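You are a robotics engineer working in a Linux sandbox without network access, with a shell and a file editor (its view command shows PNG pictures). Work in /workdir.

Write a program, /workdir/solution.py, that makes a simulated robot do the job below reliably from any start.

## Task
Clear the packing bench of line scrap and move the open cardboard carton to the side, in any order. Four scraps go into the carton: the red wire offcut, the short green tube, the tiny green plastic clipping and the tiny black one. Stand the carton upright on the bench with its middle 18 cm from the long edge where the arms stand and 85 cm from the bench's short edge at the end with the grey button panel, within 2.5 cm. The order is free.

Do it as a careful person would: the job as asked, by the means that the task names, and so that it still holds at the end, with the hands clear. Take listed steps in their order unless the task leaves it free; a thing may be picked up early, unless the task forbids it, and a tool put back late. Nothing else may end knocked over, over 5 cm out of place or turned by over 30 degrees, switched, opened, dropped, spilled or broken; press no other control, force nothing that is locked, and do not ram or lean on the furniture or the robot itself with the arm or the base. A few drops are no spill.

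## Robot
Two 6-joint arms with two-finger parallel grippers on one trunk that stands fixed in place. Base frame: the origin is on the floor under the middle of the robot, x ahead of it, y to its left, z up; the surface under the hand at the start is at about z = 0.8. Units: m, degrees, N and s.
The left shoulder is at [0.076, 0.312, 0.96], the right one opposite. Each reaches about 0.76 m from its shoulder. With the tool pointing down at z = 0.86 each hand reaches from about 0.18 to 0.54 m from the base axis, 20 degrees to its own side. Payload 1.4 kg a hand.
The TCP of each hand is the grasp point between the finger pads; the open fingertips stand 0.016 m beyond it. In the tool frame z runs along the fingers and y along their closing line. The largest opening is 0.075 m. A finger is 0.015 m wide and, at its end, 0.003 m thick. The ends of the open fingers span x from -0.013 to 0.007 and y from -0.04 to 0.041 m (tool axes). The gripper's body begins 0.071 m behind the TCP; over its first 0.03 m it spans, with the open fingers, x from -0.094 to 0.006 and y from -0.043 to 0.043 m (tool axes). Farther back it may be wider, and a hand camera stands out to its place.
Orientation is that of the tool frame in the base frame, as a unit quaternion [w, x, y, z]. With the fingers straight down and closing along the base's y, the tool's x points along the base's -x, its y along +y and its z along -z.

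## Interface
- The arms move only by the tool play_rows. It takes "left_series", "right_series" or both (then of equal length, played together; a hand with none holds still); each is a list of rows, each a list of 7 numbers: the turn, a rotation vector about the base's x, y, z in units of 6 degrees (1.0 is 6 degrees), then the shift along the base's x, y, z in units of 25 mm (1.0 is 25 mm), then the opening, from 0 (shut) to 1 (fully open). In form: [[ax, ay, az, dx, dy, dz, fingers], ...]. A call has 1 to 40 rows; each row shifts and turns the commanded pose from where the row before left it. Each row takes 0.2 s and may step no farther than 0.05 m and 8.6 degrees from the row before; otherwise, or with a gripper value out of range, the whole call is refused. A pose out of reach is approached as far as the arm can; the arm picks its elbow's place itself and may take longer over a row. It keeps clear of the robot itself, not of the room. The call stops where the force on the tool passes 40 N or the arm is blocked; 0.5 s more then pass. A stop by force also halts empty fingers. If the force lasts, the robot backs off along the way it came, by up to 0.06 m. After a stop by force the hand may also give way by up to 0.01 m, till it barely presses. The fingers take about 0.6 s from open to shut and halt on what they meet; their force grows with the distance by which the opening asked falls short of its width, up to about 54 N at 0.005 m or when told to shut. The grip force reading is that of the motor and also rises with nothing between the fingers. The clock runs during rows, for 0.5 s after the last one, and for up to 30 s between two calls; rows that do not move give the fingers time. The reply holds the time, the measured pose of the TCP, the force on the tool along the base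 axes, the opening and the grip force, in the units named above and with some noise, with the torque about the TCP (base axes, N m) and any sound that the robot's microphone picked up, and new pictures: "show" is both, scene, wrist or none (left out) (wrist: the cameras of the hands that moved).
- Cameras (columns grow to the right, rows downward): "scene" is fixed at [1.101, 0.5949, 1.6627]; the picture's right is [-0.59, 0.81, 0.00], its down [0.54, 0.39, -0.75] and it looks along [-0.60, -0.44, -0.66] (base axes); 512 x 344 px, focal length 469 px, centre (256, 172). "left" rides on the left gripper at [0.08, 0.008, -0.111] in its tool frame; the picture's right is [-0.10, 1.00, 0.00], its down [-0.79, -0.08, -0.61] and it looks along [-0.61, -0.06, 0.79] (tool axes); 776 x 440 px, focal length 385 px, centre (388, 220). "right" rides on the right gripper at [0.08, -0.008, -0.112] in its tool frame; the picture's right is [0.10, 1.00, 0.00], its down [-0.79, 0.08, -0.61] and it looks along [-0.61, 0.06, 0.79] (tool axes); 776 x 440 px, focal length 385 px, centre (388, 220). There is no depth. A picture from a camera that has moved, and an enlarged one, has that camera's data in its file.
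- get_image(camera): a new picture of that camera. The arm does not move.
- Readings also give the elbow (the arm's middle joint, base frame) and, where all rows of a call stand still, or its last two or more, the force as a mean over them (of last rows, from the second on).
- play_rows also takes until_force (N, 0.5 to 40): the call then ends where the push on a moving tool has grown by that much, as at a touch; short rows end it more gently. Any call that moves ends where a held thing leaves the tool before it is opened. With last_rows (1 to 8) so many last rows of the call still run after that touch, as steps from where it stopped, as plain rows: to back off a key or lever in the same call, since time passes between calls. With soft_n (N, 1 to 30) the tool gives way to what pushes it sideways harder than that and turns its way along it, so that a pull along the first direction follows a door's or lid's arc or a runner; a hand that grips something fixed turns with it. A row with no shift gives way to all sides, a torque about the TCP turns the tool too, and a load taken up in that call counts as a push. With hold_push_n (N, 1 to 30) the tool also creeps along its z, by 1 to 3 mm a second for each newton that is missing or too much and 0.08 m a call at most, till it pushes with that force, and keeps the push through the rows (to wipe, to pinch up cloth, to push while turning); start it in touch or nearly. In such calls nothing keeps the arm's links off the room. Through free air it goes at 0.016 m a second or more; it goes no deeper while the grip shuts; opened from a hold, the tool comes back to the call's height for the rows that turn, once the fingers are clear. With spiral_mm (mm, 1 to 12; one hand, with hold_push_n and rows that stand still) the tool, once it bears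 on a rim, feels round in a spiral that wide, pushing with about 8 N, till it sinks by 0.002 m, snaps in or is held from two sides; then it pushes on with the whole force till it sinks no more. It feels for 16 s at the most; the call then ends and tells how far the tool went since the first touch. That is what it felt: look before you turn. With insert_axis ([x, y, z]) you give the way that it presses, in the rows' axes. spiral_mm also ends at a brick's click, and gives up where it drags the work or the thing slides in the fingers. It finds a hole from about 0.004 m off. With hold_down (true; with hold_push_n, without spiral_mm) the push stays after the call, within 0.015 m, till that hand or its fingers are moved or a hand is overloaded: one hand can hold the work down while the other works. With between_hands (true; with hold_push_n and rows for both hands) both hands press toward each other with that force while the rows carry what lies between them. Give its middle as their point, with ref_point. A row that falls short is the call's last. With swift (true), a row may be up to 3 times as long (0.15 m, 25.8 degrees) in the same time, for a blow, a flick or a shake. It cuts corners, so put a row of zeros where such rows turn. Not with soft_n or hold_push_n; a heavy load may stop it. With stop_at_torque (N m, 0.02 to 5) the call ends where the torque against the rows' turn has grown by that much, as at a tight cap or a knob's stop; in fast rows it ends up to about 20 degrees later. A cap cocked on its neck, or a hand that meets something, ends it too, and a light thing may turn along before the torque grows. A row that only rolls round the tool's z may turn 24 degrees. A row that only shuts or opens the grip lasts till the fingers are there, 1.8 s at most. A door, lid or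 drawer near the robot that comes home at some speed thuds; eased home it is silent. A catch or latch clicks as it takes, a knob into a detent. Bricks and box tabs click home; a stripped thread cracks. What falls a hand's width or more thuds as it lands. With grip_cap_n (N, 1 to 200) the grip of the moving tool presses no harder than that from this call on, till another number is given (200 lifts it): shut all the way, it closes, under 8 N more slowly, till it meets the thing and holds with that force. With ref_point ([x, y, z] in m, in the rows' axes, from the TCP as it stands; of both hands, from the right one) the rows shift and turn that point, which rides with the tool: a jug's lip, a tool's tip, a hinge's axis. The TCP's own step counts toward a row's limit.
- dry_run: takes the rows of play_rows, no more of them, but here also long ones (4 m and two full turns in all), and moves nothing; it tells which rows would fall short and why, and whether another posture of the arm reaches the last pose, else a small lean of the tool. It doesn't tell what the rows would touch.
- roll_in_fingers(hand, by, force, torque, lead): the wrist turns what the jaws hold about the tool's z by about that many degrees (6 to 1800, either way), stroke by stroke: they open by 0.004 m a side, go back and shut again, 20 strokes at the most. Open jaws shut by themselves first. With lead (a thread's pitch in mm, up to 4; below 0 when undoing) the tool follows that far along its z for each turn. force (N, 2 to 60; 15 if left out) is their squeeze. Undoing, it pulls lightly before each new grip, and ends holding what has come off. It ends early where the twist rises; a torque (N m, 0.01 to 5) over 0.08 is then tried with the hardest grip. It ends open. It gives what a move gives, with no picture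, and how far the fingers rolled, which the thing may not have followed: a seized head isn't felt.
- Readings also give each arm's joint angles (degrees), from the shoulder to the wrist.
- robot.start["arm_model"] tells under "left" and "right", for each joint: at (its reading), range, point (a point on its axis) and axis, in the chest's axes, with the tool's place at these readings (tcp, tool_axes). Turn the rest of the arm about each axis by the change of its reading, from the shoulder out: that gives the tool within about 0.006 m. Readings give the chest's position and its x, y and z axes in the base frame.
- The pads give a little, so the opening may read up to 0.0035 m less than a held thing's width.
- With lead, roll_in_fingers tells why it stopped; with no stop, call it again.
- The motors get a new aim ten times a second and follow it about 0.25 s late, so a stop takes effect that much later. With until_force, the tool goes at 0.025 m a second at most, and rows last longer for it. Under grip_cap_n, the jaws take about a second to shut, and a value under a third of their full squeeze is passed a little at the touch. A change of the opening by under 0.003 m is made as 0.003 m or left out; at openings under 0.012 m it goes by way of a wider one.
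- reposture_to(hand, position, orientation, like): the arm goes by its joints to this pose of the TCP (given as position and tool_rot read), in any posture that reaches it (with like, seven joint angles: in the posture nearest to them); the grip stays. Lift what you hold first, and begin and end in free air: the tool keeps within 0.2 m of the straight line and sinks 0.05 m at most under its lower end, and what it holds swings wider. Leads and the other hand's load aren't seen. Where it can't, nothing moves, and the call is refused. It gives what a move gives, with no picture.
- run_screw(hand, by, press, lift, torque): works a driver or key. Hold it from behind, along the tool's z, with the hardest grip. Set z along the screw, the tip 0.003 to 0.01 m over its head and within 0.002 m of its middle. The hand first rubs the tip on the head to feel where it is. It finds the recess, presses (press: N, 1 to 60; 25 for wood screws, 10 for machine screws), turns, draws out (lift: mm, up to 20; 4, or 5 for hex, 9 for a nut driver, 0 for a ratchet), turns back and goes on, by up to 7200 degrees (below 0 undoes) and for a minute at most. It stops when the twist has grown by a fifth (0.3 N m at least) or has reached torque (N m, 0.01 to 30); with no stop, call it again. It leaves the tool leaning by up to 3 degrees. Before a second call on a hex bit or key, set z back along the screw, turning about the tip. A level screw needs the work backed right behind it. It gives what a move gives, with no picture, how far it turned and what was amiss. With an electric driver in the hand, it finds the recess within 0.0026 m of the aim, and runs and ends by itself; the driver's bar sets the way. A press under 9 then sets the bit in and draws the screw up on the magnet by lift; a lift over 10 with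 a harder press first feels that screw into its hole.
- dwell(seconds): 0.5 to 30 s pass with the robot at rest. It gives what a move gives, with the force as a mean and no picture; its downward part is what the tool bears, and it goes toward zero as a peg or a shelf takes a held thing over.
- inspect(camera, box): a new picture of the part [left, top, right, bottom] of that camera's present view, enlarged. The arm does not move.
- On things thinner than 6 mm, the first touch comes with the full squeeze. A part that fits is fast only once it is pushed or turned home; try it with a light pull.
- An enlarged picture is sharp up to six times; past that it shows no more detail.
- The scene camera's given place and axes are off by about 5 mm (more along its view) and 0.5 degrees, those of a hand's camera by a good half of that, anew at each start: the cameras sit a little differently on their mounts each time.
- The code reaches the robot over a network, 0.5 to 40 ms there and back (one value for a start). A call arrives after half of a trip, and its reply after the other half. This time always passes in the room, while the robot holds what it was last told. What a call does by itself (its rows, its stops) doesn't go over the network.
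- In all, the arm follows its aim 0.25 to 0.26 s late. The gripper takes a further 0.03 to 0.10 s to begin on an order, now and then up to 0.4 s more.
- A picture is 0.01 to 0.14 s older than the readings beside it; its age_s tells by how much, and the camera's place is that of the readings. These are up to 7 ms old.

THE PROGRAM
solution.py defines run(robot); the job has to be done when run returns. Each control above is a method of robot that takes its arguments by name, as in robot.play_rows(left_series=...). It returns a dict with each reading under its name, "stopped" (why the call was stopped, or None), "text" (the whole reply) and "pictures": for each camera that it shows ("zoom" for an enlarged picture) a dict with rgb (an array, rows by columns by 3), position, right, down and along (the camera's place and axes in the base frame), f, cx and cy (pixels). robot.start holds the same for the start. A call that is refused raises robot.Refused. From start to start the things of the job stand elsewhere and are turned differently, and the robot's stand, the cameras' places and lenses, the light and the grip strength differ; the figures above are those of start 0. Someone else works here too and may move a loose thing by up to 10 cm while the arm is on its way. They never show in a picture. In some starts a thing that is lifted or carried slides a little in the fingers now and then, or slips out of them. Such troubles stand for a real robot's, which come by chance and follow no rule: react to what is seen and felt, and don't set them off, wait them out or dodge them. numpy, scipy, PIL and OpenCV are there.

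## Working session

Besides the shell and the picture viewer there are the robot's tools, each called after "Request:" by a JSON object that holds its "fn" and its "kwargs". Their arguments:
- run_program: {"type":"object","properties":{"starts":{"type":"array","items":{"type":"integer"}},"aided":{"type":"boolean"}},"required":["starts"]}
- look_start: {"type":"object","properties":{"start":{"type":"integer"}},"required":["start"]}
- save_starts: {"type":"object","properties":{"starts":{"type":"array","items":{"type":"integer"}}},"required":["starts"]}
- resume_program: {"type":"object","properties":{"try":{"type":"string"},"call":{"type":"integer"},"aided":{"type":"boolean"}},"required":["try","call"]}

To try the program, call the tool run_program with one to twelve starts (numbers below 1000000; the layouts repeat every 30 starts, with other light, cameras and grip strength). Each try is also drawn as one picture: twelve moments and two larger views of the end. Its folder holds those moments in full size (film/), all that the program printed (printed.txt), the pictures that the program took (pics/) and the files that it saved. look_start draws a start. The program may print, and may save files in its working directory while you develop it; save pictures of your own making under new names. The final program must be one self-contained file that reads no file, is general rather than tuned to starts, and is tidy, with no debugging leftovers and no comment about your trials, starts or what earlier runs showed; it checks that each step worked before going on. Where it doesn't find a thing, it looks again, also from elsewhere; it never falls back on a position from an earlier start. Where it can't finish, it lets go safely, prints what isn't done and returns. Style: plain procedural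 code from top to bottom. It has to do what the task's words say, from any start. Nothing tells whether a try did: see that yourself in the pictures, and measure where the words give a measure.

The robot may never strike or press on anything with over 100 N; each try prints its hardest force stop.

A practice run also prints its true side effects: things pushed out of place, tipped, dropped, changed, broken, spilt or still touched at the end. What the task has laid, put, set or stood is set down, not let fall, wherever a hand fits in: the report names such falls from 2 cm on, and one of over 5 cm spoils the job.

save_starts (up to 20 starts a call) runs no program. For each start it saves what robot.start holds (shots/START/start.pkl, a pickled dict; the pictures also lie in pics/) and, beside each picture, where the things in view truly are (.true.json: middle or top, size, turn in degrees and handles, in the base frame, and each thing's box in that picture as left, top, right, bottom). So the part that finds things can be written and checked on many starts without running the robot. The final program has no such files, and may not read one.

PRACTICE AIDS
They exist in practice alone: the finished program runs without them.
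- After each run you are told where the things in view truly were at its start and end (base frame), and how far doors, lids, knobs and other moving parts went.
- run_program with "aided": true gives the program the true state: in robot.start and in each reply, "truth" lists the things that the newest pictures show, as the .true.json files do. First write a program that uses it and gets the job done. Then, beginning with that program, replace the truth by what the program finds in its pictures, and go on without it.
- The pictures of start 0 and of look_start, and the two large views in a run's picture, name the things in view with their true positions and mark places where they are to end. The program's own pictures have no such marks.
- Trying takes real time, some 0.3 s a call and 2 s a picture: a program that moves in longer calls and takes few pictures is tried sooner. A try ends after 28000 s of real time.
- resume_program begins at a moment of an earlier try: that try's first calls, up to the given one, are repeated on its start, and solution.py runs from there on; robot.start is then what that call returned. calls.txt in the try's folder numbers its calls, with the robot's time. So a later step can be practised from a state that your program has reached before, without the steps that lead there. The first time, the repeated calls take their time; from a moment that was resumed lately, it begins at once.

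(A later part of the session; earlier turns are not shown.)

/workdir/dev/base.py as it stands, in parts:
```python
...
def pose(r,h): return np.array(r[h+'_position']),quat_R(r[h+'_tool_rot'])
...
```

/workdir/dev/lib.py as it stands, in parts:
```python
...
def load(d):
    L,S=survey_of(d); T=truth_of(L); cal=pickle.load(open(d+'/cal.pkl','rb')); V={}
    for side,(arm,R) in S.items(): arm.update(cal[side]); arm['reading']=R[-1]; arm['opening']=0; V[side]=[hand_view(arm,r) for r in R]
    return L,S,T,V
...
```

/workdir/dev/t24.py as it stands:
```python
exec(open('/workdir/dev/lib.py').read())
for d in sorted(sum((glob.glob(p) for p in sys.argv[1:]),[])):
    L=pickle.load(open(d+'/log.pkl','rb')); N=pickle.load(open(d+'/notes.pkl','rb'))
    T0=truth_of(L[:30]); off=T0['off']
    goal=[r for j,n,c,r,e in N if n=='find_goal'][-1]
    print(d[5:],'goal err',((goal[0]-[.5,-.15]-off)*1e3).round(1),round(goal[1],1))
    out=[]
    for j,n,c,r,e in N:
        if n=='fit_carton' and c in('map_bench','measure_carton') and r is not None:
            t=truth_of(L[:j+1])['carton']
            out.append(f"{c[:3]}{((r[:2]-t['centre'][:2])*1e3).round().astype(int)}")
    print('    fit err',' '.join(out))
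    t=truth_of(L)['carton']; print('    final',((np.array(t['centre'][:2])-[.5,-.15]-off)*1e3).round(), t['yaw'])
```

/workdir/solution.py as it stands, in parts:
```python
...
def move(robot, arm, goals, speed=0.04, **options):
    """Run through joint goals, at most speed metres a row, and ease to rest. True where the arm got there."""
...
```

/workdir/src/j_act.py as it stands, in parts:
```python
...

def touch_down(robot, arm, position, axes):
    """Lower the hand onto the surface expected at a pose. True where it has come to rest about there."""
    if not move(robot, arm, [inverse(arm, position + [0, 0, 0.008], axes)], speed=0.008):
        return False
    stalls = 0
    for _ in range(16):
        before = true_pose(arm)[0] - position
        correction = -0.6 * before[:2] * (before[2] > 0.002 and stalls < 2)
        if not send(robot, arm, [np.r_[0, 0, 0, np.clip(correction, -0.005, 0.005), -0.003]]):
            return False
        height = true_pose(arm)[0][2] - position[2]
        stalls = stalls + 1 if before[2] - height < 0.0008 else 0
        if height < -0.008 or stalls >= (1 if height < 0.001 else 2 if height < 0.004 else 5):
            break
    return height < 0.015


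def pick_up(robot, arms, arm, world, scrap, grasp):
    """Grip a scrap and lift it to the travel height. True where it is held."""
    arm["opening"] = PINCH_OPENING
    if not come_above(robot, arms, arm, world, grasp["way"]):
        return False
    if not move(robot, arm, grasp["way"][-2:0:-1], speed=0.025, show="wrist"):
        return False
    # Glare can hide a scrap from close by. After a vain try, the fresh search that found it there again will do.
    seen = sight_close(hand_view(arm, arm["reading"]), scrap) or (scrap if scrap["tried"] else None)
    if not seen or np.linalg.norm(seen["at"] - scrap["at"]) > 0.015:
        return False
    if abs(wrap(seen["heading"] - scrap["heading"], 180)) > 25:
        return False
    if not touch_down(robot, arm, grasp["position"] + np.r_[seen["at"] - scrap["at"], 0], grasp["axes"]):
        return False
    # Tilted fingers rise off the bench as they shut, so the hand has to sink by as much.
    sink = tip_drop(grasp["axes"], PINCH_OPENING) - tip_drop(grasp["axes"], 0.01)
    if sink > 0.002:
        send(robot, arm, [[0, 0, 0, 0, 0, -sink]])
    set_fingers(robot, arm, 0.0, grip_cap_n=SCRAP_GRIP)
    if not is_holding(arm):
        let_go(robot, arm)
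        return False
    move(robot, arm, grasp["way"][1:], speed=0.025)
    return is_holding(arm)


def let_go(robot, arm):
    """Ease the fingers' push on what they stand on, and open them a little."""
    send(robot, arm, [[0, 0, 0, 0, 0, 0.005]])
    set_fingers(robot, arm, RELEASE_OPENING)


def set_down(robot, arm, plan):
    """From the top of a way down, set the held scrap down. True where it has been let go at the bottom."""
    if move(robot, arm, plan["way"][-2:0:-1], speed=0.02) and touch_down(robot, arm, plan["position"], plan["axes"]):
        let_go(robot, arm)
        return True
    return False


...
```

```bash
cd /workdir && python3 - <<'EOF'
def sub(path, old, new):
    s=open(path).read(); assert s.count(old)==1,(path,old,s.count(old)); open(path,'w').write(s.replace(old,new))
sub('src/j_act.py','''def touch_down(robot, arm, position, axes):
    """Lower the hand onto the surface expected at a pose. True where it has come to rest about there."""
''','''def touch_down(robot, arm, position, axes, firmness):
    """Lower the hand onto the surface expected at a pose. True where it has come to rest about there.

    The joints' friction also stalls the hand for a step or two, so firmness is the least number of stalled steps.
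    """
''')
sub('src/j_act.py','for _ in range(16):','for _ in range(18):')
sub('src/j_act.py','stalls >= (1 if height < 0.001 else 2 if height < 0.004 else 5):','stalls >= max(firmness, 1 if height < 0.001 else 2 if height < 0.004 else 5):')
sub('src/j_act.py','''grasp["position"] + np.r_[seen["at"] - scrap["at"], 0], grasp["axes"]):''','''grasp["position"] + np.r_[seen["at"] - scrap["at"], 0], grasp["axes"], firmness=3):''')
sub('src/j_act.py','''    if move(robot, arm, plan["way"][-2:0:-1], speed=0.02) and touch_down(robot, arm, plan["position"], plan["axes"]):
        let_go(robot, arm)
        return True
    return False
''','''    if not move(robot, arm, plan["way"][-2:0:-1], speed=0.02):
        return False
    if not touch_down(robot, arm, plan["position"], plan["axes"], firmness=1):
        return False
    let_go(robot, arm)
    return True
''')
EOF
cat src/*.py dev/harness.py > solution.py; rm -rf runs/00[1-7]*; python3 dev/t29.py set_down 'runs/013*' | cut -c1-90
```

```text
013_58 56 l h 14 9 7 5 3 1 -1 -1 | Fz 4 3 5 | tip 6.8 tilt 1 w 25.7
013_58 99 l h 14 10 7 4 3 3 | Fz 2 3 4 | tip 8.5 tilt -14 w 25.7
013_58 125 r h 13 9 7 4 4 4 | Fz 2 2 3 | tip 9.2 tilt -0 w 25.5
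013_58 163 r h 12 8 6 3 0 -1 -1 | Fz 2 3 4 | tip 3.8 tilt 1 w 26.0
013_60 64 l h 14 10 7 3 1 1 | Fz 2 2 4 | tip 7.6 tilt 0 w 25.6
013_60 90 l h 13 11 7 4 1 -0 -1 | Fz 2 2 3 | tip 6.1 tilt -15 w 25.8
013_60 117 r h 14 11 9 9 8 8 8 7 | Fz 6 5 7 | tip 9.7 tilt -2 w 25.6
013_60 142 r h 13 11 6 6 1 0 | Fz 1 3 2 | tip 7.0 tilt 15 w 25.8
013_61 64 l h 7 7 7 2 1 0 | Fz -0 2 2 | tip 8.3 tilt 0 w 25.7
013_61 90 l h 13 9 6 4 2 -0 -1 | Fz 2 3 4 | tip 6.1 tilt 16 w 25.8
013_61 118 r h 11 10 8 6 3 1 -1 -1 | Fz 3 4 6 | tip 6.8 tilt -0 w 25.7
013_61 144 r h 13 9 6 4 2 1 0 | Fz 1 2 2 | tip 7.0 tilt -15 w 25.8
013_62 55 l h 12 10 7 2 2 2 | Fz 2 2 3 | tip 8.9 tilt -15 w 25.6
013_62 81 l h 9 6 5 -0 -1 -1 | Fz 2 3 4 | tip 3.5 tilt 14 w 26.0
013_62 164 r h 12 11 8 5 2 0 -0 | Fz 1 2 4 | tip 4.4 tilt -14 w 25.8
013_63 64 l h 11 8 7 2 1 1 | Fz 0 2 4 | tip 8.8 tilt -0 w 25.4
013_63 91 l h 13 8 5 3 0 -1 -1 | Fz 2 2 5 | tip 6.3 tilt -16 w 25.9
013_63 118 r h 10 9 8 5 4 4 4 | Fz 3 5 7 | tip 11.0 tilt -1 w 26.4
013_63 145 r h 14 11 8 5 2 1 1 | Fz 1 2 3 | tip 6.5 tilt 15 w 25.9
013_64 68 l h 10 9 5 2 2 1 -1 -2 -3 | Fz 4 2 6 | tip 6.3 tilt 1 w 25.5
013_64 93 l h 13 10 7 4 1 1 1 | Fz 3 3 4 | tip 8.0 tilt -15 w 25.9
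013_64 119 r h 11 9 6 3 3 2 | Fz 3 4 5 | tip 9.7 tilt -0 w 25.5
013_64 145 r h 12 9 7 4 3 3 | Fz 2 4 6 | tip 7.5 tilt 14 w 25.9
013_65 75 l h 7 6 6 4 2 1 | Fz 2 3 4 | tip 8.1 tilt 0 w 25.6
013_65 101 l h 12 8 4 3 2 2 | Fz 0 1 3 | tip 8.0 tilt 16 w 25.6
013_65 128 r h 13 10 6 3 3 2 | Fz 2 3 4 | tip 8.1 tilt -15 w 25.6
013_65 165 r h 12 10 7 3 3 2 | Fz 1 4 6 | tip 6.6 tilt 0 w 26.0
013_66 55 l h 14 10 7 4 1 0 0 | Fz 1 4 5 | tip 4.1 tilt 1 w 25.5
013_66 82 l h 14 11 7 5 1 0 -0 | Fz 1 3 5 | tip 4.6 tilt 15 w 25.9
013_66 120 r h 14 9 7 5 1 0 -0 | Fz 1 2 4 | tip 6.9 tilt -15 w 25.5
013_66 146 r h 14 11 8 4 2 1 1 | Fz 1 2 4 | tip 6.7 tilt -0 w 25.9
013_67 55 l h 12 12 8 4 1 -3 -3 | Fz 1 2 4 | tip 5.7 tilt 15 w 26.6
013_67 90 l h 11 7 5 3 1 -1 -2 | Fz 2 2 4 | tip 4.3 tilt 0 w 25.8
013_67 127 r h 14 11 8 5 2 0 0 | Fz 2 3 5 | tip 4.9 tilt 0 w 25.5
013_67 152 r h 13 10 7 4 1 1 | Fz 2 2 4 | tip 7.1 tilt -0 w 25.8
013_68 67 l h 13 11 9 5 2 1 1 | Fz 2 2 4 | tip 8.4 tilt 0 w 25.5
013_68 93 l h 14 12 7 6 2 2 2 | Fz 3 3 5 | tip 7.3 tilt 16 w 25.7
013_68 120 r h 13 10 7 4 2 -0 -1 | Fz 2 3 4 | tip 6.2 tilt -16 w 25.5
013_68 146 r h 14 10 6 3 2 2 1 | Fz 4 3 6 | tip 4.3 tilt -0 w 26.0
013_69 56 l h 13 8 6 4 2 -1 -1 | Fz 1 3 4 | tip 5.9 tilt -16 w 26.5
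013_69 82 l h 14 11 8 5 1 1 | Fz 2 1 2 | tip 6.4 tilt 13 w 25.8
013_69 145 r h 12 9 7 4 1 1 | Fz 1 2 4 | tip 5.0 tilt -0 w 26.5
013_69 172 r h 14 9 6 3 1 -1 -1 | Fz 2 2 3 | tip 5.4 tilt 16 w 25.8
013_70 55 l h 13 11 7 5 1 -0 -1 | Fz 2 2 4 | tip 8.1 tilt 0 w 25.5
013_70 82 l h 15 12 9 7 3 1 -1 -1 | Fz 2 3 4 | tip 4.7 tilt 15 w 26.0
013_70 120 r h 12 11 8 4 0 -1 -1 | Fz 2 3 4 | tip 6.0 tilt -16 w 25.5
013_70 148 r h 12 11 8 4 3 3 3 | Fz 3 4 6 | tip 6.4 tilt -0 w 25.8
```

Request:
{"fn": "run_program", "kwargs": {"starts": [62,69,71,72,73,74,75,76,77,78,79,80], "aided": true}}

```text
start 62: the program ran to its end; ended at 322 s after 159 calls; force stops 0; side effects: none; picture: runs/014_start62/film.png
truly, at the start (base frame, m): red wire offcut middle [0.579, 0.513, 0.804], turned 86.0 degrees; open cardboard box middle [0.55, 0.038, 0.89], turned -90.0 degrees; plastic clipping middle [0.588, 0.376, 0.803], turned -106.0 degrees; green tube offcut middle [0.624, -0.506, 0.804], turned 63.0 degrees; plastic clipping middle [0.567, -0.544, 0.803], turned 100.0 degrees; pen middle [0.73, 0.5, 0.805], turned -96.0 degrees; marker pen middle [0.8, 0.48, 0.809], turned -82.0 degrees
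truly, at the end (base frame, m): red wire offcut middle [0.593, -0.12, 0.81], turned 61.0 degrees; open cardboard box middle [0.597, -0.148, 0.89], turned -90.0 degrees; plastic clipping middle [0.634, -0.179, 0.809], turned 114.0 degrees
truly, parts that move: barcode scanner trigger turns from 0 (shut) to 12 (open) degrees: -0 at the start, -0 to -0 on the way, -0 at the end; tare key slides from 0 (shut) to 2 (open) mm: -0 at the start, -0 to -0 on the way, -0 at the end
Done: the four scraps lie in the carton, and the carton stands at its place.

start 69: the program ran to its end; ended at 328 s after 165 calls; force stops 0; side effects: none; picture: runs/014_start69/film.png
truly, at the start (base frame, m): red wire offcut middle [0.535, 0.487, 0.804], turned 160.0 degrees; open cardboard box middle [0.472, -0.056, 0.89], turned -90.0 degrees; packing bench top [0.78, -0.025, 0.8], turned -90.0 degrees; green tube offcut middle [0.514, -0.504, 0.804], turned 108.0 degrees; pen middle [0.68, 0.45, 0.805], turned -96.0 degrees; packing tape roll middle [0.71, 0.65, 0.824], turned -90.0 degrees; marker pen middle [0.75, 0.43, 0.809], turned -82.0 degrees
truly, at the end (base frame, m): red wire offcut middle [0.584, -0.205, 0.81], turned -132.0 degrees; open cardboard box middle [0.545, -0.196, 0.89], turned -90.0 degrees; plastic clipping middle [0.579, -0.145, 0.809], turned 53.0 degrees; packing bench top [0.78, -0.025, 0.8], turned -90.0 degrees; green tube offcut middle [0.519, -0.193, 0.81], turned -109.0 degrees
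truly, parts that move: barcode scanner trigger turns from 0 (shut) to 12 (open) degrees: -0 at the start, -0 to -0 on the way, -0 at the end; tare key slides from 0 (shut) to 2 (open) mm: -0 at the start, -0 to -0 on the way, -0 at the end
Done: the four scraps lie in the carton, and the carton stands at its place.

start 71: the program ran to its end; ended at 366 s after 179 calls; force stops 0; side effects: none; picture: runs/014_start71/film.png
truly, at the start (base frame, m): red wire offcut middle [0.404, 0.457, 0.804], turned -115.0 degrees; open cardboard box middle [0.452, 0.114, 0.89], turned -90.0 degrees; plastic clipping middle [0.509, 0.408, 0.803], turned 52.0 degrees; packing bench top [0.73, 0.025, 0.8], turned -90.0 degrees; green tube offcut middle [0.464, -0.542, 0.804], turned -161.0 degrees; plastic clipping middle [0.544, -0.386, 0.803], turned 22.0 degrees; pen middle [0.63, 0.5, 0.805], turned -96.0 degrees; packing tape roll middle [0.66, 0.7, 0.824], turned -90.0 degrees; shipping label middle [0.64, -0.64, 0.801], turned -85.0 degrees
truly, at the end (base frame, m): red wire offcut middle [0.473, -0.145, 0.81], turned -100.0 degrees; open cardboard box middle [0.499, -0.148, 0.89], turned -90.0 degrees; plastic clipping middle [0.502, -0.171, 0.809], turned -65.0 degrees; packing bench top [0.73, 0.025, 0.8], turned -90.0 degrees; plastic clipping middle [0.504, -0.115, 0.809], turned 66.0 degrees
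truly, parts that move: barcode scanner trigger turns from 0 (shut) to 12 (open) degrees: -0 at the start, -0 to -0 on the way, -0 at the end; tare key slides from 0 (shut) to 2 (open) mm: -0 at the start, -0 to -0 on the way, -0 at the end
Done: the four scraps lie in the carton, and the carton stands at its place.

start 72: the program ran to its end; ended at 376 s after 181 calls; force stops 0; side effects: none; picture: runs/014_start72/film.png
truly, at the start (base frame, m): red wire offcut middle [0.504, 0.264, 0.804], turned -115.0 degrees; open cardboard box middle [0.571, -0.016, 0.89], turned -90.0 degrees; plastic clipping middle [0.502, 0.411, 0.803], turned 37.0 degrees; packing bench top [0.73, -0.025, 0.8], turned -90.0 degrees; green tube offcut middle [0.511, -0.454, 0.804], turned 110.0 degrees; pen middle [0.63, 0.45, 0.805], turned -96.0 degrees; packing tape roll middle [0.66, 0.65, 0.824], turned -90.0 degrees
truly, at the end (base frame, m): red wire offcut middle [0.515, -0.237, 0.81], turned -81.0 degrees; open cardboard box middle [0.497, -0.21, 0.89], turned -90.0 degrees; plastic clipping middle [0.539, -0.213, 0.809], turned -75.0 degrees; packing bench top [0.73, -0.025, 0.8], turned -90.0 degrees
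truly, parts that move: barcode scanner trigger turns from 0 (shut) to 12 (open) degrees: -0 at the start, -0 to -0 on the way, -0 at the end; tare key slides from 0 (shut) to 2 (open) mm: -0 at the start, -0 to -0 on the way, -0 at the end
Done: the four scraps lie in the carton, and the carton stands at its place.

start 73: the program ran to its end; ended at 354 s after 174 calls; force stops 0; side effects: none; picture: runs/014_start73/film.png
truly, at the start (base frame, m): red wire offcut middle [0.447, 0.349, 0.804], turned -32.0 degrees; open cardboard box middle [0.519, -0.067, 0.89], turned -90.0 degrees; plastic clipping middle [0.544, 0.209, 0.803], turned 33.0 degrees; packing bench top [0.73, -0.025, 0.8], turned -90.0 degrees; green tube offcut middle [0.458, -0.45, 0.804], turned 52.0 degrees; plastic clipping middle [0.387, -0.436, 0.803], turned 178.0 degrees; pen middle [0.63, 0.45, 0.805], turned -96.0 degrees; marker pen middle [0.7, 0.43, 0.809], turned -82.0 degrees; packing tape roll middle [0.66, 0.65, 0.824], turned -90.0 degrees
truly, at the end (base frame, m): red wire offcut middle [0.505, -0.23, 0.81], turned -68.0 degrees; open cardboard box middle [0.491, -0.206, 0.89], turned -90.0 degrees; plastic clipping middle [0.529, -0.204, 0.809], turned -80.0 degrees; packing bench top [0.73, -0.025, 0.8], turned -90.0 degrees
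truly, parts that move: barcode scanner trigger turns from 0 (shut) to 12 (open) degrees: -0 at the start, -0 to -0 on the way, -0 at the end; tare key slides from 0 (shut) to 2 (open) mm: -0 at the start, -0 to -0 on the way, -0 at the end
Done: the four scraps lie in the carton, and the carton stands at its place.

start 74: the program ran to its end; ended at 343 s after 176 calls; force stops 0; side effects: none; picture: runs/014_start74/film.png
truly, at the start (base frame, m): red wire offcut middle [0.403, 0.359, 0.804], turned -2.0 degrees; open cardboard box middle [0.53, 0.019, 0.89], turned -90.0 degrees; plastic clipping middle [0.487, 0.514, 0.803], turned 179.0 degrees; packing bench top [0.73, 0.025, 0.8], turned -90.0 degrees; green tube offcut middle [0.406, -0.361, 0.804], turned 11.0 degrees; plastic clipping middle [0.528, -0.544, 0.803], turned -9.0 degrees; pen middle [0.63, 0.5, 0.805], turned -96.0 degrees; marker pen middle [0.7, 0.48, 0.809], turned -82.0 degrees; shipping label middle [0.64, -0.64, 0.801], turned -85.0 degrees
truly, at the end (base frame, m): red wire offcut middle [0.529, -0.127, 0.81], turned 61.0 degrees; open cardboard box middle [0.497, -0.155, 0.89], turned -90.0 degrees; plastic clipping middle [0.475, -0.128, 0.809], turned -110.0 degrees; packing bench top [0.73, 0.025, 0.8], turned -90.0 degrees; green tube offcut middle [0.468, -0.184, 0.81], turned -77.0 degrees
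truly, parts that move: barcode scanner trigger turns from 0 (shut) to 12 (open) degrees: -0 at the start, -0 to -0 on the way, -0 at the end; tare key slides from 0 (shut) to 2 (open) mm: -0 at the start, -0 to -0 on the way, -0 at the end
Done: the four scraps lie in the carton, and the carton stands at its place.

start 75: the program ran to its end; ended at 347 s after 169 calls; force stops 0; side effects: none; picture: runs/014_start75/film.png
truly, at the start (base frame, m): red wire offcut middle [0.407, 0.41, 0.804], turned 155.0 degrees; open cardboard box middle [0.504, 0.105, 0.89], turned -90.0 degrees; plastic clipping middle [0.522, 0.393, 0.803], turned -130.0 degrees; packing bench top [0.68, -0.025, 0.8], turned -90.0 degrees; green tube offcut middle [0.324, -0.473, 0.804], turned -151.0 degrees; plastic clipping middle [0.418, -0.41, 0.803], turned -96.0 degrees; pen middle [0.58, 0.45, 0.805], turned -96.0 degrees; marker pen middle [0.65, 0.43, 0.809], turned -82.0 degrees; packing tape roll middle [0.61, 0.65, 0.824], turned -90.0 degrees; small cardboard box middle [0.82, 0.38, 0.845], turned -93.0 degrees
truly, at the end (base frame, m): red wire offcut middle [0.429, -0.177, 0.81], turned -107.0 degrees; open cardboard box middle [0.446, -0.201, 0.89], turned -90.0 degrees; plastic clipping middle [0.485, -0.226, 0.809], turned 98.0 degrees; packing bench top [0.68, -0.025, 0.8], turned -90.0 degrees
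truly, parts that move: barcode scanner trigger turns from 0 (shut) to 12 (open) degrees: -0 at the start, -0 to -0 on the way, -0 at the end; tare key slides from 0 (shut) to 2 (open) mm: -0 at the start, -0 to -0 on the way, -0 at the end
Done: the four scraps lie in the carton, and the carton stands at its place.

start 76: the program ran to its end; ended at 333 s after 171 calls; force stops 0; side effects: none; picture: runs/014_start76/film.png
truly, at the start (base frame, m): red wire offcut middle [0.594, 0.44, 0.804], turned -103.0 degrees; open cardboard box middle [0.478, 0.047, 0.89], turned -90.0 degrees; plastic clipping middle [0.469, 0.371, 0.803], turned -32.0 degrees; packing bench top [0.78, 0.075, 0.8], turned -90.0 degrees; green tube offcut middle [0.59, -0.412, 0.804], turned 127.0 degrees; pen middle [0.68, 0.55, 0.805], turned -96.0 degrees; shipping label middle [0.69, -0.59, 0.801], turned -85.0 degrees; marker pen middle [0.75, 0.53, 0.809], turned -82.0 degrees
truly, at the end (base frame, m): red wire offcut middle [0.548, -0.128, 0.81], turned 105.0 degrees; open cardboard box middle [0.55, -0.099, 0.89], turned -90.0 degrees; plastic clipping middle [0.59, -0.071, 0.809], turned 66.0 degrees; packing bench top [0.78, 0.075, 0.8], turned -90.0 degrees; green tube offcut middle [0.593, -0.127, 0.81], turned 124.0 degrees
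truly, parts that move: tare key slides from 0 (shut) to 2 (open) mm: -0 at the start, -0 to -0 on the way, -0 at the end
Done: the four scraps lie in the carton, and the carton stands at its place.

start 77: the program ran to its end; ended at 329 s after 163 calls; force stops 0; side effects: none; picture: runs/014_start77/film.png
truly, at the start (base frame, m): red wire offcut middle [0.452, 0.538, 0.804], turned 144.0 degrees; open cardboard box middle [0.481, 0.004, 0.89], turned -90.0 degrees; plastic clipping middle [0.544, 0.348, 0.803], turned -83.0 degrees; packing bench top [0.68, 0.025, 0.8], turned -90.0 degrees; green tube offcut middle [0.349, -0.561, 0.804], turned 103.0 degrees; pen middle [0.58, 0.5, 0.805], turned -96.0 degrees; marker pen middle [0.65, 0.48, 0.809], turned -82.0 degrees; packing tape roll middle [0.61, 0.7, 0.824], turned -90.0 degrees; shipping label middle [0.59, -0.64, 0.801], turned -85.0 degrees; shipping label middle [0.68, -0.63, 0.801], turned -94.0 degrees
truly, at the end (base frame, m): red wire offcut middle [0.469, -0.177, 0.81], turned 63.0 degrees; open cardboard box middle [0.444, -0.151, 0.89], turned -90.0 degrees; plastic clipping middle [0.417, -0.154, 0.809], turned -75.0 degrees; packing bench top [0.68, 0.025, 0.8], turned -90.0 degrees; green tube offcut middle [0.445, -0.122, 0.81], turned -59.0 degrees
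truly, parts that move: barcode scanner trigger turns from 0 (shut) to 12 (open) degrees: -0 at the start, -0 to -0 on the way, -0 at the end; tare key slides from 0 (shut) to 2 (open) mm: -0 at the start, -0 to -0 on the way, -0 at the end
Done: the four scraps lie in the carton, and the carton stands at its place.

start 78: the program ran to its end; ended at 319 s after 158 calls; force stops 0; side effects: none; picture: runs/014_start78/film.png
truly, at the start (base frame, m): red wire offcut middle [0.392, 0.536, 0.804], turned 174.0 degrees; open cardboard box middle [0.438, 0.067, 0.89], turned -90.0 degrees; plastic clipping middle [0.518, 0.408, 0.803], turned -142.0 degrees; green tube offcut middle [0.436, -0.442, 0.804], turned -5.0 degrees; plastic clipping middle [0.498, -0.493, 0.803], turned 2.0 degrees; pen middle [0.63, 0.55, 0.805], turned -96.0 degrees; marker pen middle [0.7, 0.53, 0.809], turned -82.0 degrees; shipping label middle [0.64, -0.59, 0.801], turned -85.0 degrees; packing tape roll middle [0.66, 0.75, 0.824], turned -90.0 degrees; shipping label middle [0.73, -0.58, 0.801], turned -94.0 degrees
truly, at the end (base frame, m): red wire offcut middle [0.488, -0.101, 0.81], turned 65.0 degrees; open cardboard box middle [0.495, -0.106, 0.89], turned -90.0 degrees; plastic clipping middle [0.53, -0.136, 0.809], turned 72.0 degrees; green tube offcut middle [0.47, -0.08, 0.81], turned 85.0 degrees
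truly, parts that move: barcode scanner trigger turns from 0 (shut) to 12 (open) degrees: -0 at the start, -0 to -0 on the way, -0 at the end; tare key slides from 0 (shut) to 2 (open) mm: -0 at the start, -0 to -0 on the way, -0 at the end
Done: the four scraps lie in the carton, and the carton stands at its place.

start 79: the program ran to its end; ended at 431 s after 195 calls; force stops 0; side effects: none; picture: runs/014_start79/film.png
truly, at the start (base frame, m): red wire offcut middle [0.445, 0.459, 0.804], turned -136.0 degrees; open cardboard box middle [0.419, 0.021, 0.89], turned -90.0 degrees; plastic clipping middle [0.462, 0.318, 0.803], turned 77.0 degrees; green tube offcut middle [0.421, -0.5, 0.804], turned 91.0 degrees; plastic clipping middle [0.615, -0.5, 0.803], turned -122.0 degrees; pen middle [0.63, 0.5, 0.805], turned -96.0 degrees; marker pen middle [0.7, 0.48, 0.809], turned -82.0 degrees; packing tape roll middle [0.66, 0.7, 0.824], turned -90.0 degrees; shipping label middle [0.64, -0.64, 0.801], turned -85.0 degrees
truly, at the end (base frame, m): red wire offcut middle [0.493, -0.183, 0.81], turned 103.0 degrees; open cardboard box middle [0.496, -0.155, 0.89], turned -90.0 degrees; plastic clipping middle [0.534, -0.129, 0.809], turned -117.0 degrees
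truly, parts that move: barcode scanner trigger turns from 0 (shut) to 12 (open) degrees: -0 at the start, -0 to -0 on the way, -0 at the end; tare key slides from 0 (shut) to 2 (open) mm: -0 at the start, -0 to -0 on the way, -0 at the end
Done: the four scraps lie in the carton, and the carton stands at its place.

start 80: the program ran to its end; ended at 323 s after 161 calls; force stops 0; side effects: none; picture: runs/014_start80/film.png
truly, at the start (base frame, m): red wire offcut middle [0.425, 0.588, 0.804], turned 56.0 degrees; open cardboard box middle [0.496, 0.032, 0.89], turned -90.0 degrees; plastic clipping middle [0.556, 0.438, 0.803], turned -173.0 degrees; packing bench top [0.73, 0.075, 0.8], turned -90.0 degrees; green tube offcut middle [0.476, -0.506, 0.804], turned 104.0 degrees; plastic clipping middle [0.379, -0.409, 0.803], turned -35.0 degrees; shipping label middle [0.64, -0.59, 0.801], turned -85.0 degrees; pen middle [0.63, 0.55, 0.805], turned -96.0 degrees; shipping label middle [0.73, -0.58, 0.801], turned -94.0 degrees; packing tape roll middle [0.66, 0.75, 0.824], turned -90.0 degrees
truly, at the end (base frame, m): red wire offcut middle [0.497, -0.122, 0.81], turned -76.0 degrees; open cardboard box middle [0.494, -0.094, 0.89], turned -89.0 degrees; plastic clipping middle [0.525, -0.067, 0.809], turned -115.0 degrees; packing bench top [0.73, 0.075, 0.8], turned -90.0 degrees; green tube offcut middle [0.464, -0.121, 0.81], turned 105.0 degrees
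truly, parts that move: barcode scanner trigger turns from 0 (shut) to 12 (open) degrees: -0 at the start, -0 to -0 on the way, -0 at the end; tare key slides from 0 (shut) to 2 (open) mm: -0 at the start, -0 to -0 on the way, -0 at the end
Done: the four scraps lie in the carton, and the carton stands at its place.
```

```bash
cd /workdir; python3 dev/chk.py 'runs/014*'; python3 dev/t24.py 'runs/014*' | grep -v 'fit err' | paste - -; python3 dev/t29.py pick_up 'runs/014*' | cut -c5-100; python3 - <<'EOF'
import pickle
L=pickle.load(open('/workdir/runs/014_start80/log.pkl','rb'))
print([x for x in L[0][1]['truth'] if x['name'].startswith('plast')])
print(L[-1][1].keys())
EOF
```

```text
014_start62 cal [550, 479] slides 1 grips [6.6, 9.0, 6.5, 8.9] F 15 
014_start69 cal [354, 646] slides 1 grips [6.4, 9.0, 6.7, 9.0] F 10 
014_start71 cal [197, 664] slides 2 grips [6.5, 9.0, 6.5, 9.0] F 12 62:nosight-pick 67:agree-True
014_start72 cal [401, 709] slides 3 grips [6.6, 8.8, 6.6, 8.8] F 11 
014_start73 cal [241, 983] slides 2 grips [6.7, 9.0, 6.6, 9.0] F 15 
014_start74 cal [267, 719] slides 2 grips [6.6, 8.8, 6.6, 8.8] F 13 
014_start75 cal [351, 755] slides 2 grips [6.5, 9.2, 6.5, 8.8] F 12 
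014_start76 cal [286, 745] slides 1 grips [6.4, 9.0, 6.4, 9.0] F 13 
014_start77 cal [546, 488] slides 1 grips [6.6, 9.0, 6.6, 9.0] F 11 
014_start78 cal [377, 876] slides 1 grips [6.8, 9.0, 6.8, 9.0] F 15 
014_start79 cal [436, 824, 374, 1080] slides 1 grips [6.5, 8.9, 6.6, 8.9] F 13 31:not-same_po 59:agree-True 59:agree-True 59:agree-True 59:agree-True 116:nofit-come_ 171:nofit-come_ 185:nosight-put_ 190:agree-True
014_start80 cal [236, 1125] slides 1 grips [6.5, 9.0, 6.8, 9.0] F 13 
014_start62 goal err [-4.  2.] 0.0	    final [-3.  2.] -90.0
014_start69 goal err [-5.8  4.4] 0.4	    final [-5.  4.] -90.0
014_start71 goal err [-2.  2.] 0.0	    final [-1.  2.] -90.0
014_start72 goal err [-4. -8.] 0.0	    final [ -3. -10.] -90.0
014_start73 goal err [-4. -6.] 0.0	    final [-9. -6.] -90.0
014_start74 goal err [-3.5 -6.5] -0.2	    final [-3. -5.] -90.0
014_start75 goal err [-4.8 -1.3] 0.4	    final [-4. -1.] -90.0
014_start76 goal err [-6.   2.8] 0.8	    final [0. 1.] -90.0
014_start77 goal err [-2.  0.] 0.0	    final [-6. -1.] -90.0
014_start78 goal err [-1.1 -6. ] -0.8	    final [-5. -6.] -90.0
014_start79 goal err [-0.2 -5.5] -1.0	    final [-4. -5.] -90.0
014_start80 goal err [-7.3  3.5] 0.6	    final [-6.  6.] -89.0
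62 45 l h 14 12 3 0 -0 -4 -4 -5 -5 | Fz 2 4 6 | tip -5.4 tilt -10 w 6.6
62 72 l h 11 7 6 4 0 -1 -4 -5 -5 -5 | Fz 6 7 7 | tip -4.9 tilt -5 w 9.0
62 111 r h 9 9 -0 -4 -5 -5 -5 | Fz 1 3 5 | tip -5.1 tilt -14 w 6.5
62 138 r h 10 9 5 4 -1 -2 -4 -4 -4 -4 | Fz 3 5 6 | tip -4.2 tilt 5 w 8.9
69 45 l h 14 9 7 4 1 -2 -4 -4 -5 -5 | Fz 3 6 6 | tip -4.7 tilt 0 w 6.4
69 73 l h 13 9 6 1 -0 -3 -4 -4 -4 | Fz 3 4 5 | tip -5.0 tilt 0 w 9.0
69 103 r h 13 9 8 5 2 -1 -3 -3 -3 -3 | Fz 4 5 8 | tip -3.9 tilt -1 w 6.7
69 133 r h 15 11 7 4 1 -0 -4 -4 -4 -4 | Fz 4 6 7 | tip -4.1 tilt 0 w 9.0
71 44 l h 14 10 8 4 1 -0 -0 -0 -1 | Fz 6 6 9 | tip -1.0 tilt 0 w 6.5
71 81 l h 13 10 10 4 2 -1 -3 -3 -3 -3 | Fz 4 5 7 | tip -3.6 tilt 0 w 9.0
71 120 r h 13 9 7 5 2 -1 -1 -1 -2 | Fz 3 6 8 | tip -1.4 tilt -0 w 6.5
71 148 r h 14 8 5 2 -0 -2 -2 -2 -2 | Fz 3 5 6 | tip -2.7 tilt 0 w 9.0
72 68 l h 14 10 6 3 1 -0 -1 -1 -1 | Fz 4 4 6 | tip -1.2 tilt -1 w 6.6
72 95 l h 13 10 6 4 1 -1 -1 -1 -2 | Fz 4 5 6 | tip -1.9 tilt 0 w 8.8
72 122 r h 14 11 5 2 -1 -1 -1 -1 | Fz 2 3 4 | tip -1.4 tilt -1 w 6.6
72 150 r h 13 9 7 3 2 -3 -3 -4 -4 | Fz 4 5 6 | tip -3.0 tilt -4 w 8.8
73 56 l h 13 9 7 4 1 -1 -2 -2 -2 | Fz 4 6 7 | tip -2.5 tilt -0 w 6.7
73 87 l h 15 11 8 5 2 -1 -4 -4 -4 -4 | Fz 4 5 6 | tip -4.1 tilt -4 w 9.0
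73 116 r h 14 9 7 4 2 -1 -1 -1 -1 | Fz 5 6 8 | tip -1.3 tilt 0 w 6.6
73 143 r h 13 9 7 4 2 0 -0 -0 -0 | Fz 4 7 8 | tip -0.4 tilt -0 w 9.0
74 44 l h 13 10 7 3 1 -1 -2 -2 -2 | Fz 5 7 9 | tip -2.0 tilt -0 w 6.6
74 73 l h 14 9 7 4 2 -1 -3 -3 -3 -3 | Fz 3 6 7 | tip -3.3 tilt -0 w 8.8
74 111 r h 14 11 7 4 1 0 0 0 | Fz 3 5 8 | tip 0.2 tilt 3 w 6.6
74 146 r h 12 10 7 3 2 0 0 0 0 | Fz 4 4 5 | tip 0.1 tilt -1 w 8.8
75 43 l h 13 9 6 3 0 -0 -0 -1 | Fz 3 5 8 | tip -1.0 tilt 0 w 6.5
75 71 l h 10 8 7 4 1 -1 -1 -1 -1 | Fz 4 5 7 | tip -1.8 tilt -4 w 9.2
75 111 r h 14 9 7 3 1 0 0 0 0 | Fz 6 8 11 | tip -0.2 tilt 0 w 6.5
75 138 r h 12 10 7 3 1 -0 -1 -1 -1 | Fz 6 6 8 | tip -0.8 tilt -1 w 8.8
76 45 l h 10 9 6 3 2 -1 -3 -2 -3 -3 | Fz 4 6 7 | tip -3.0 tilt -5 w 6.4
76 75 l h 14 11 8 5 2 -1 -1 -1 -1 | Fz 4 5 7 | tip -1.7 tilt -0 w 9.0
76 105 r h 14 12 8 6 1 -1 -3 -4 -4 -4 | Fz 4 5 5 | tip -4.2 tilt 0 w 6.4
76 136 r h 12 8 4 -0 -1 -3 -4 -5 -4 -5 -6 -6 -6 | Fz 6 8 7 | tip -5.4 tilt -0 w 9.0
77 44 l h 13 11 8 5 3 1 1 1 1 | Fz 7 7 7 | tip 0.6 tilt 0 w 6.6
77 71 l h 14 11 7 5 2 -0 -0 -0 -1 | Fz 4 5 7 | tip -0.9 tilt 5 w 9.0
77 111 r h 14 10 7 4 2 1 1 0 0 | Fz 4 8 9 | tip -0.1 tilt -1 w 6.6
77 143 r h 14 11 8 4 0 -3 -3 -3 -4 | Fz 4 5 8 | tip -3.6 tilt 0 w 9.0
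78 43 l h 13 10 6 4 -0 -0 -0 -1 | Fz 4 5 6 | tip -0.6 tilt 0 w 6.8
78 70 l h 12 11 6 4 0 -2 -2 -2 -2 | Fz 4 4 7 | tip -2.4 tilt 0 w 9.0
78 109 r h 14 10 7 5 1 -1 -1 -1 -1 | Fz 5 6 6 | tip -1.3 tilt -0 w 6.8
78 137 r h 15 10 6 4 1 -1 -2 -2 -2 | Fz 3 6 6 | tip -2.2 tilt -0 w 9.0
79 72 l h 13 9 6 3 1 -1 -1 -1 -1 | Fz 4 6 7 | tip -2.0 tilt 0 w 6.5
79 98 l h 12 9 6 3 -0 -1 -1 -1 | Fz 3 4 5 | tip -1.7 tilt -1 w 8.9
79 142 r h 14 10 7 5 2 -1 -1 -1 -1 | Fz 4 6 7 | tip -1.7 tilt -1 w 6.6
79 168 r h 11 10 0 -3 -4 -4 -4 | Fz 2 4 5 | tip -1.9 tilt -15 w 8.9
80 44 l h 14 11 8 4 3 -1 -1 -1 -2 | Fz 4 4 6 | tip -2.1 tilt 1 w 6.5
80 73 l h 14 11 7 5 2 -2 -4 -4 -4 -4 | Fz 4 6 7 | tip -4.6 tilt 0 w 9.0
80 113 r h 15 11 7 4 0 -2 -2 -3 -3 | Fz 4 4 6 | tip -3.6 tilt -1 w 6.8
80 141 r h 13 10 7 5 2 0 -0 -0 -0 | Fz 7 7 9 | tip -1.0 tilt -1 w 9.0
[{'name': 'plastic clipping', 'centre': [0.556, 0.438, 0.803], 'size': [0.025, 0.01, 0.006], 'yaw': -173.0, 'tilt': 0, 'foot_top_z': [0.8, 0.806]}, {'name': 'plastic clipping', 'centre': [0.379, -0.409, 0.803], 'size': [0.025, 0.01, 0.006], 'yaw': -35.0, 'tilt': 0, 'foot_top_z': [0.8, 0.806]}]
dict_keys(['stopped', 'taken', 'truth', 'pictures', 'kw'])
```

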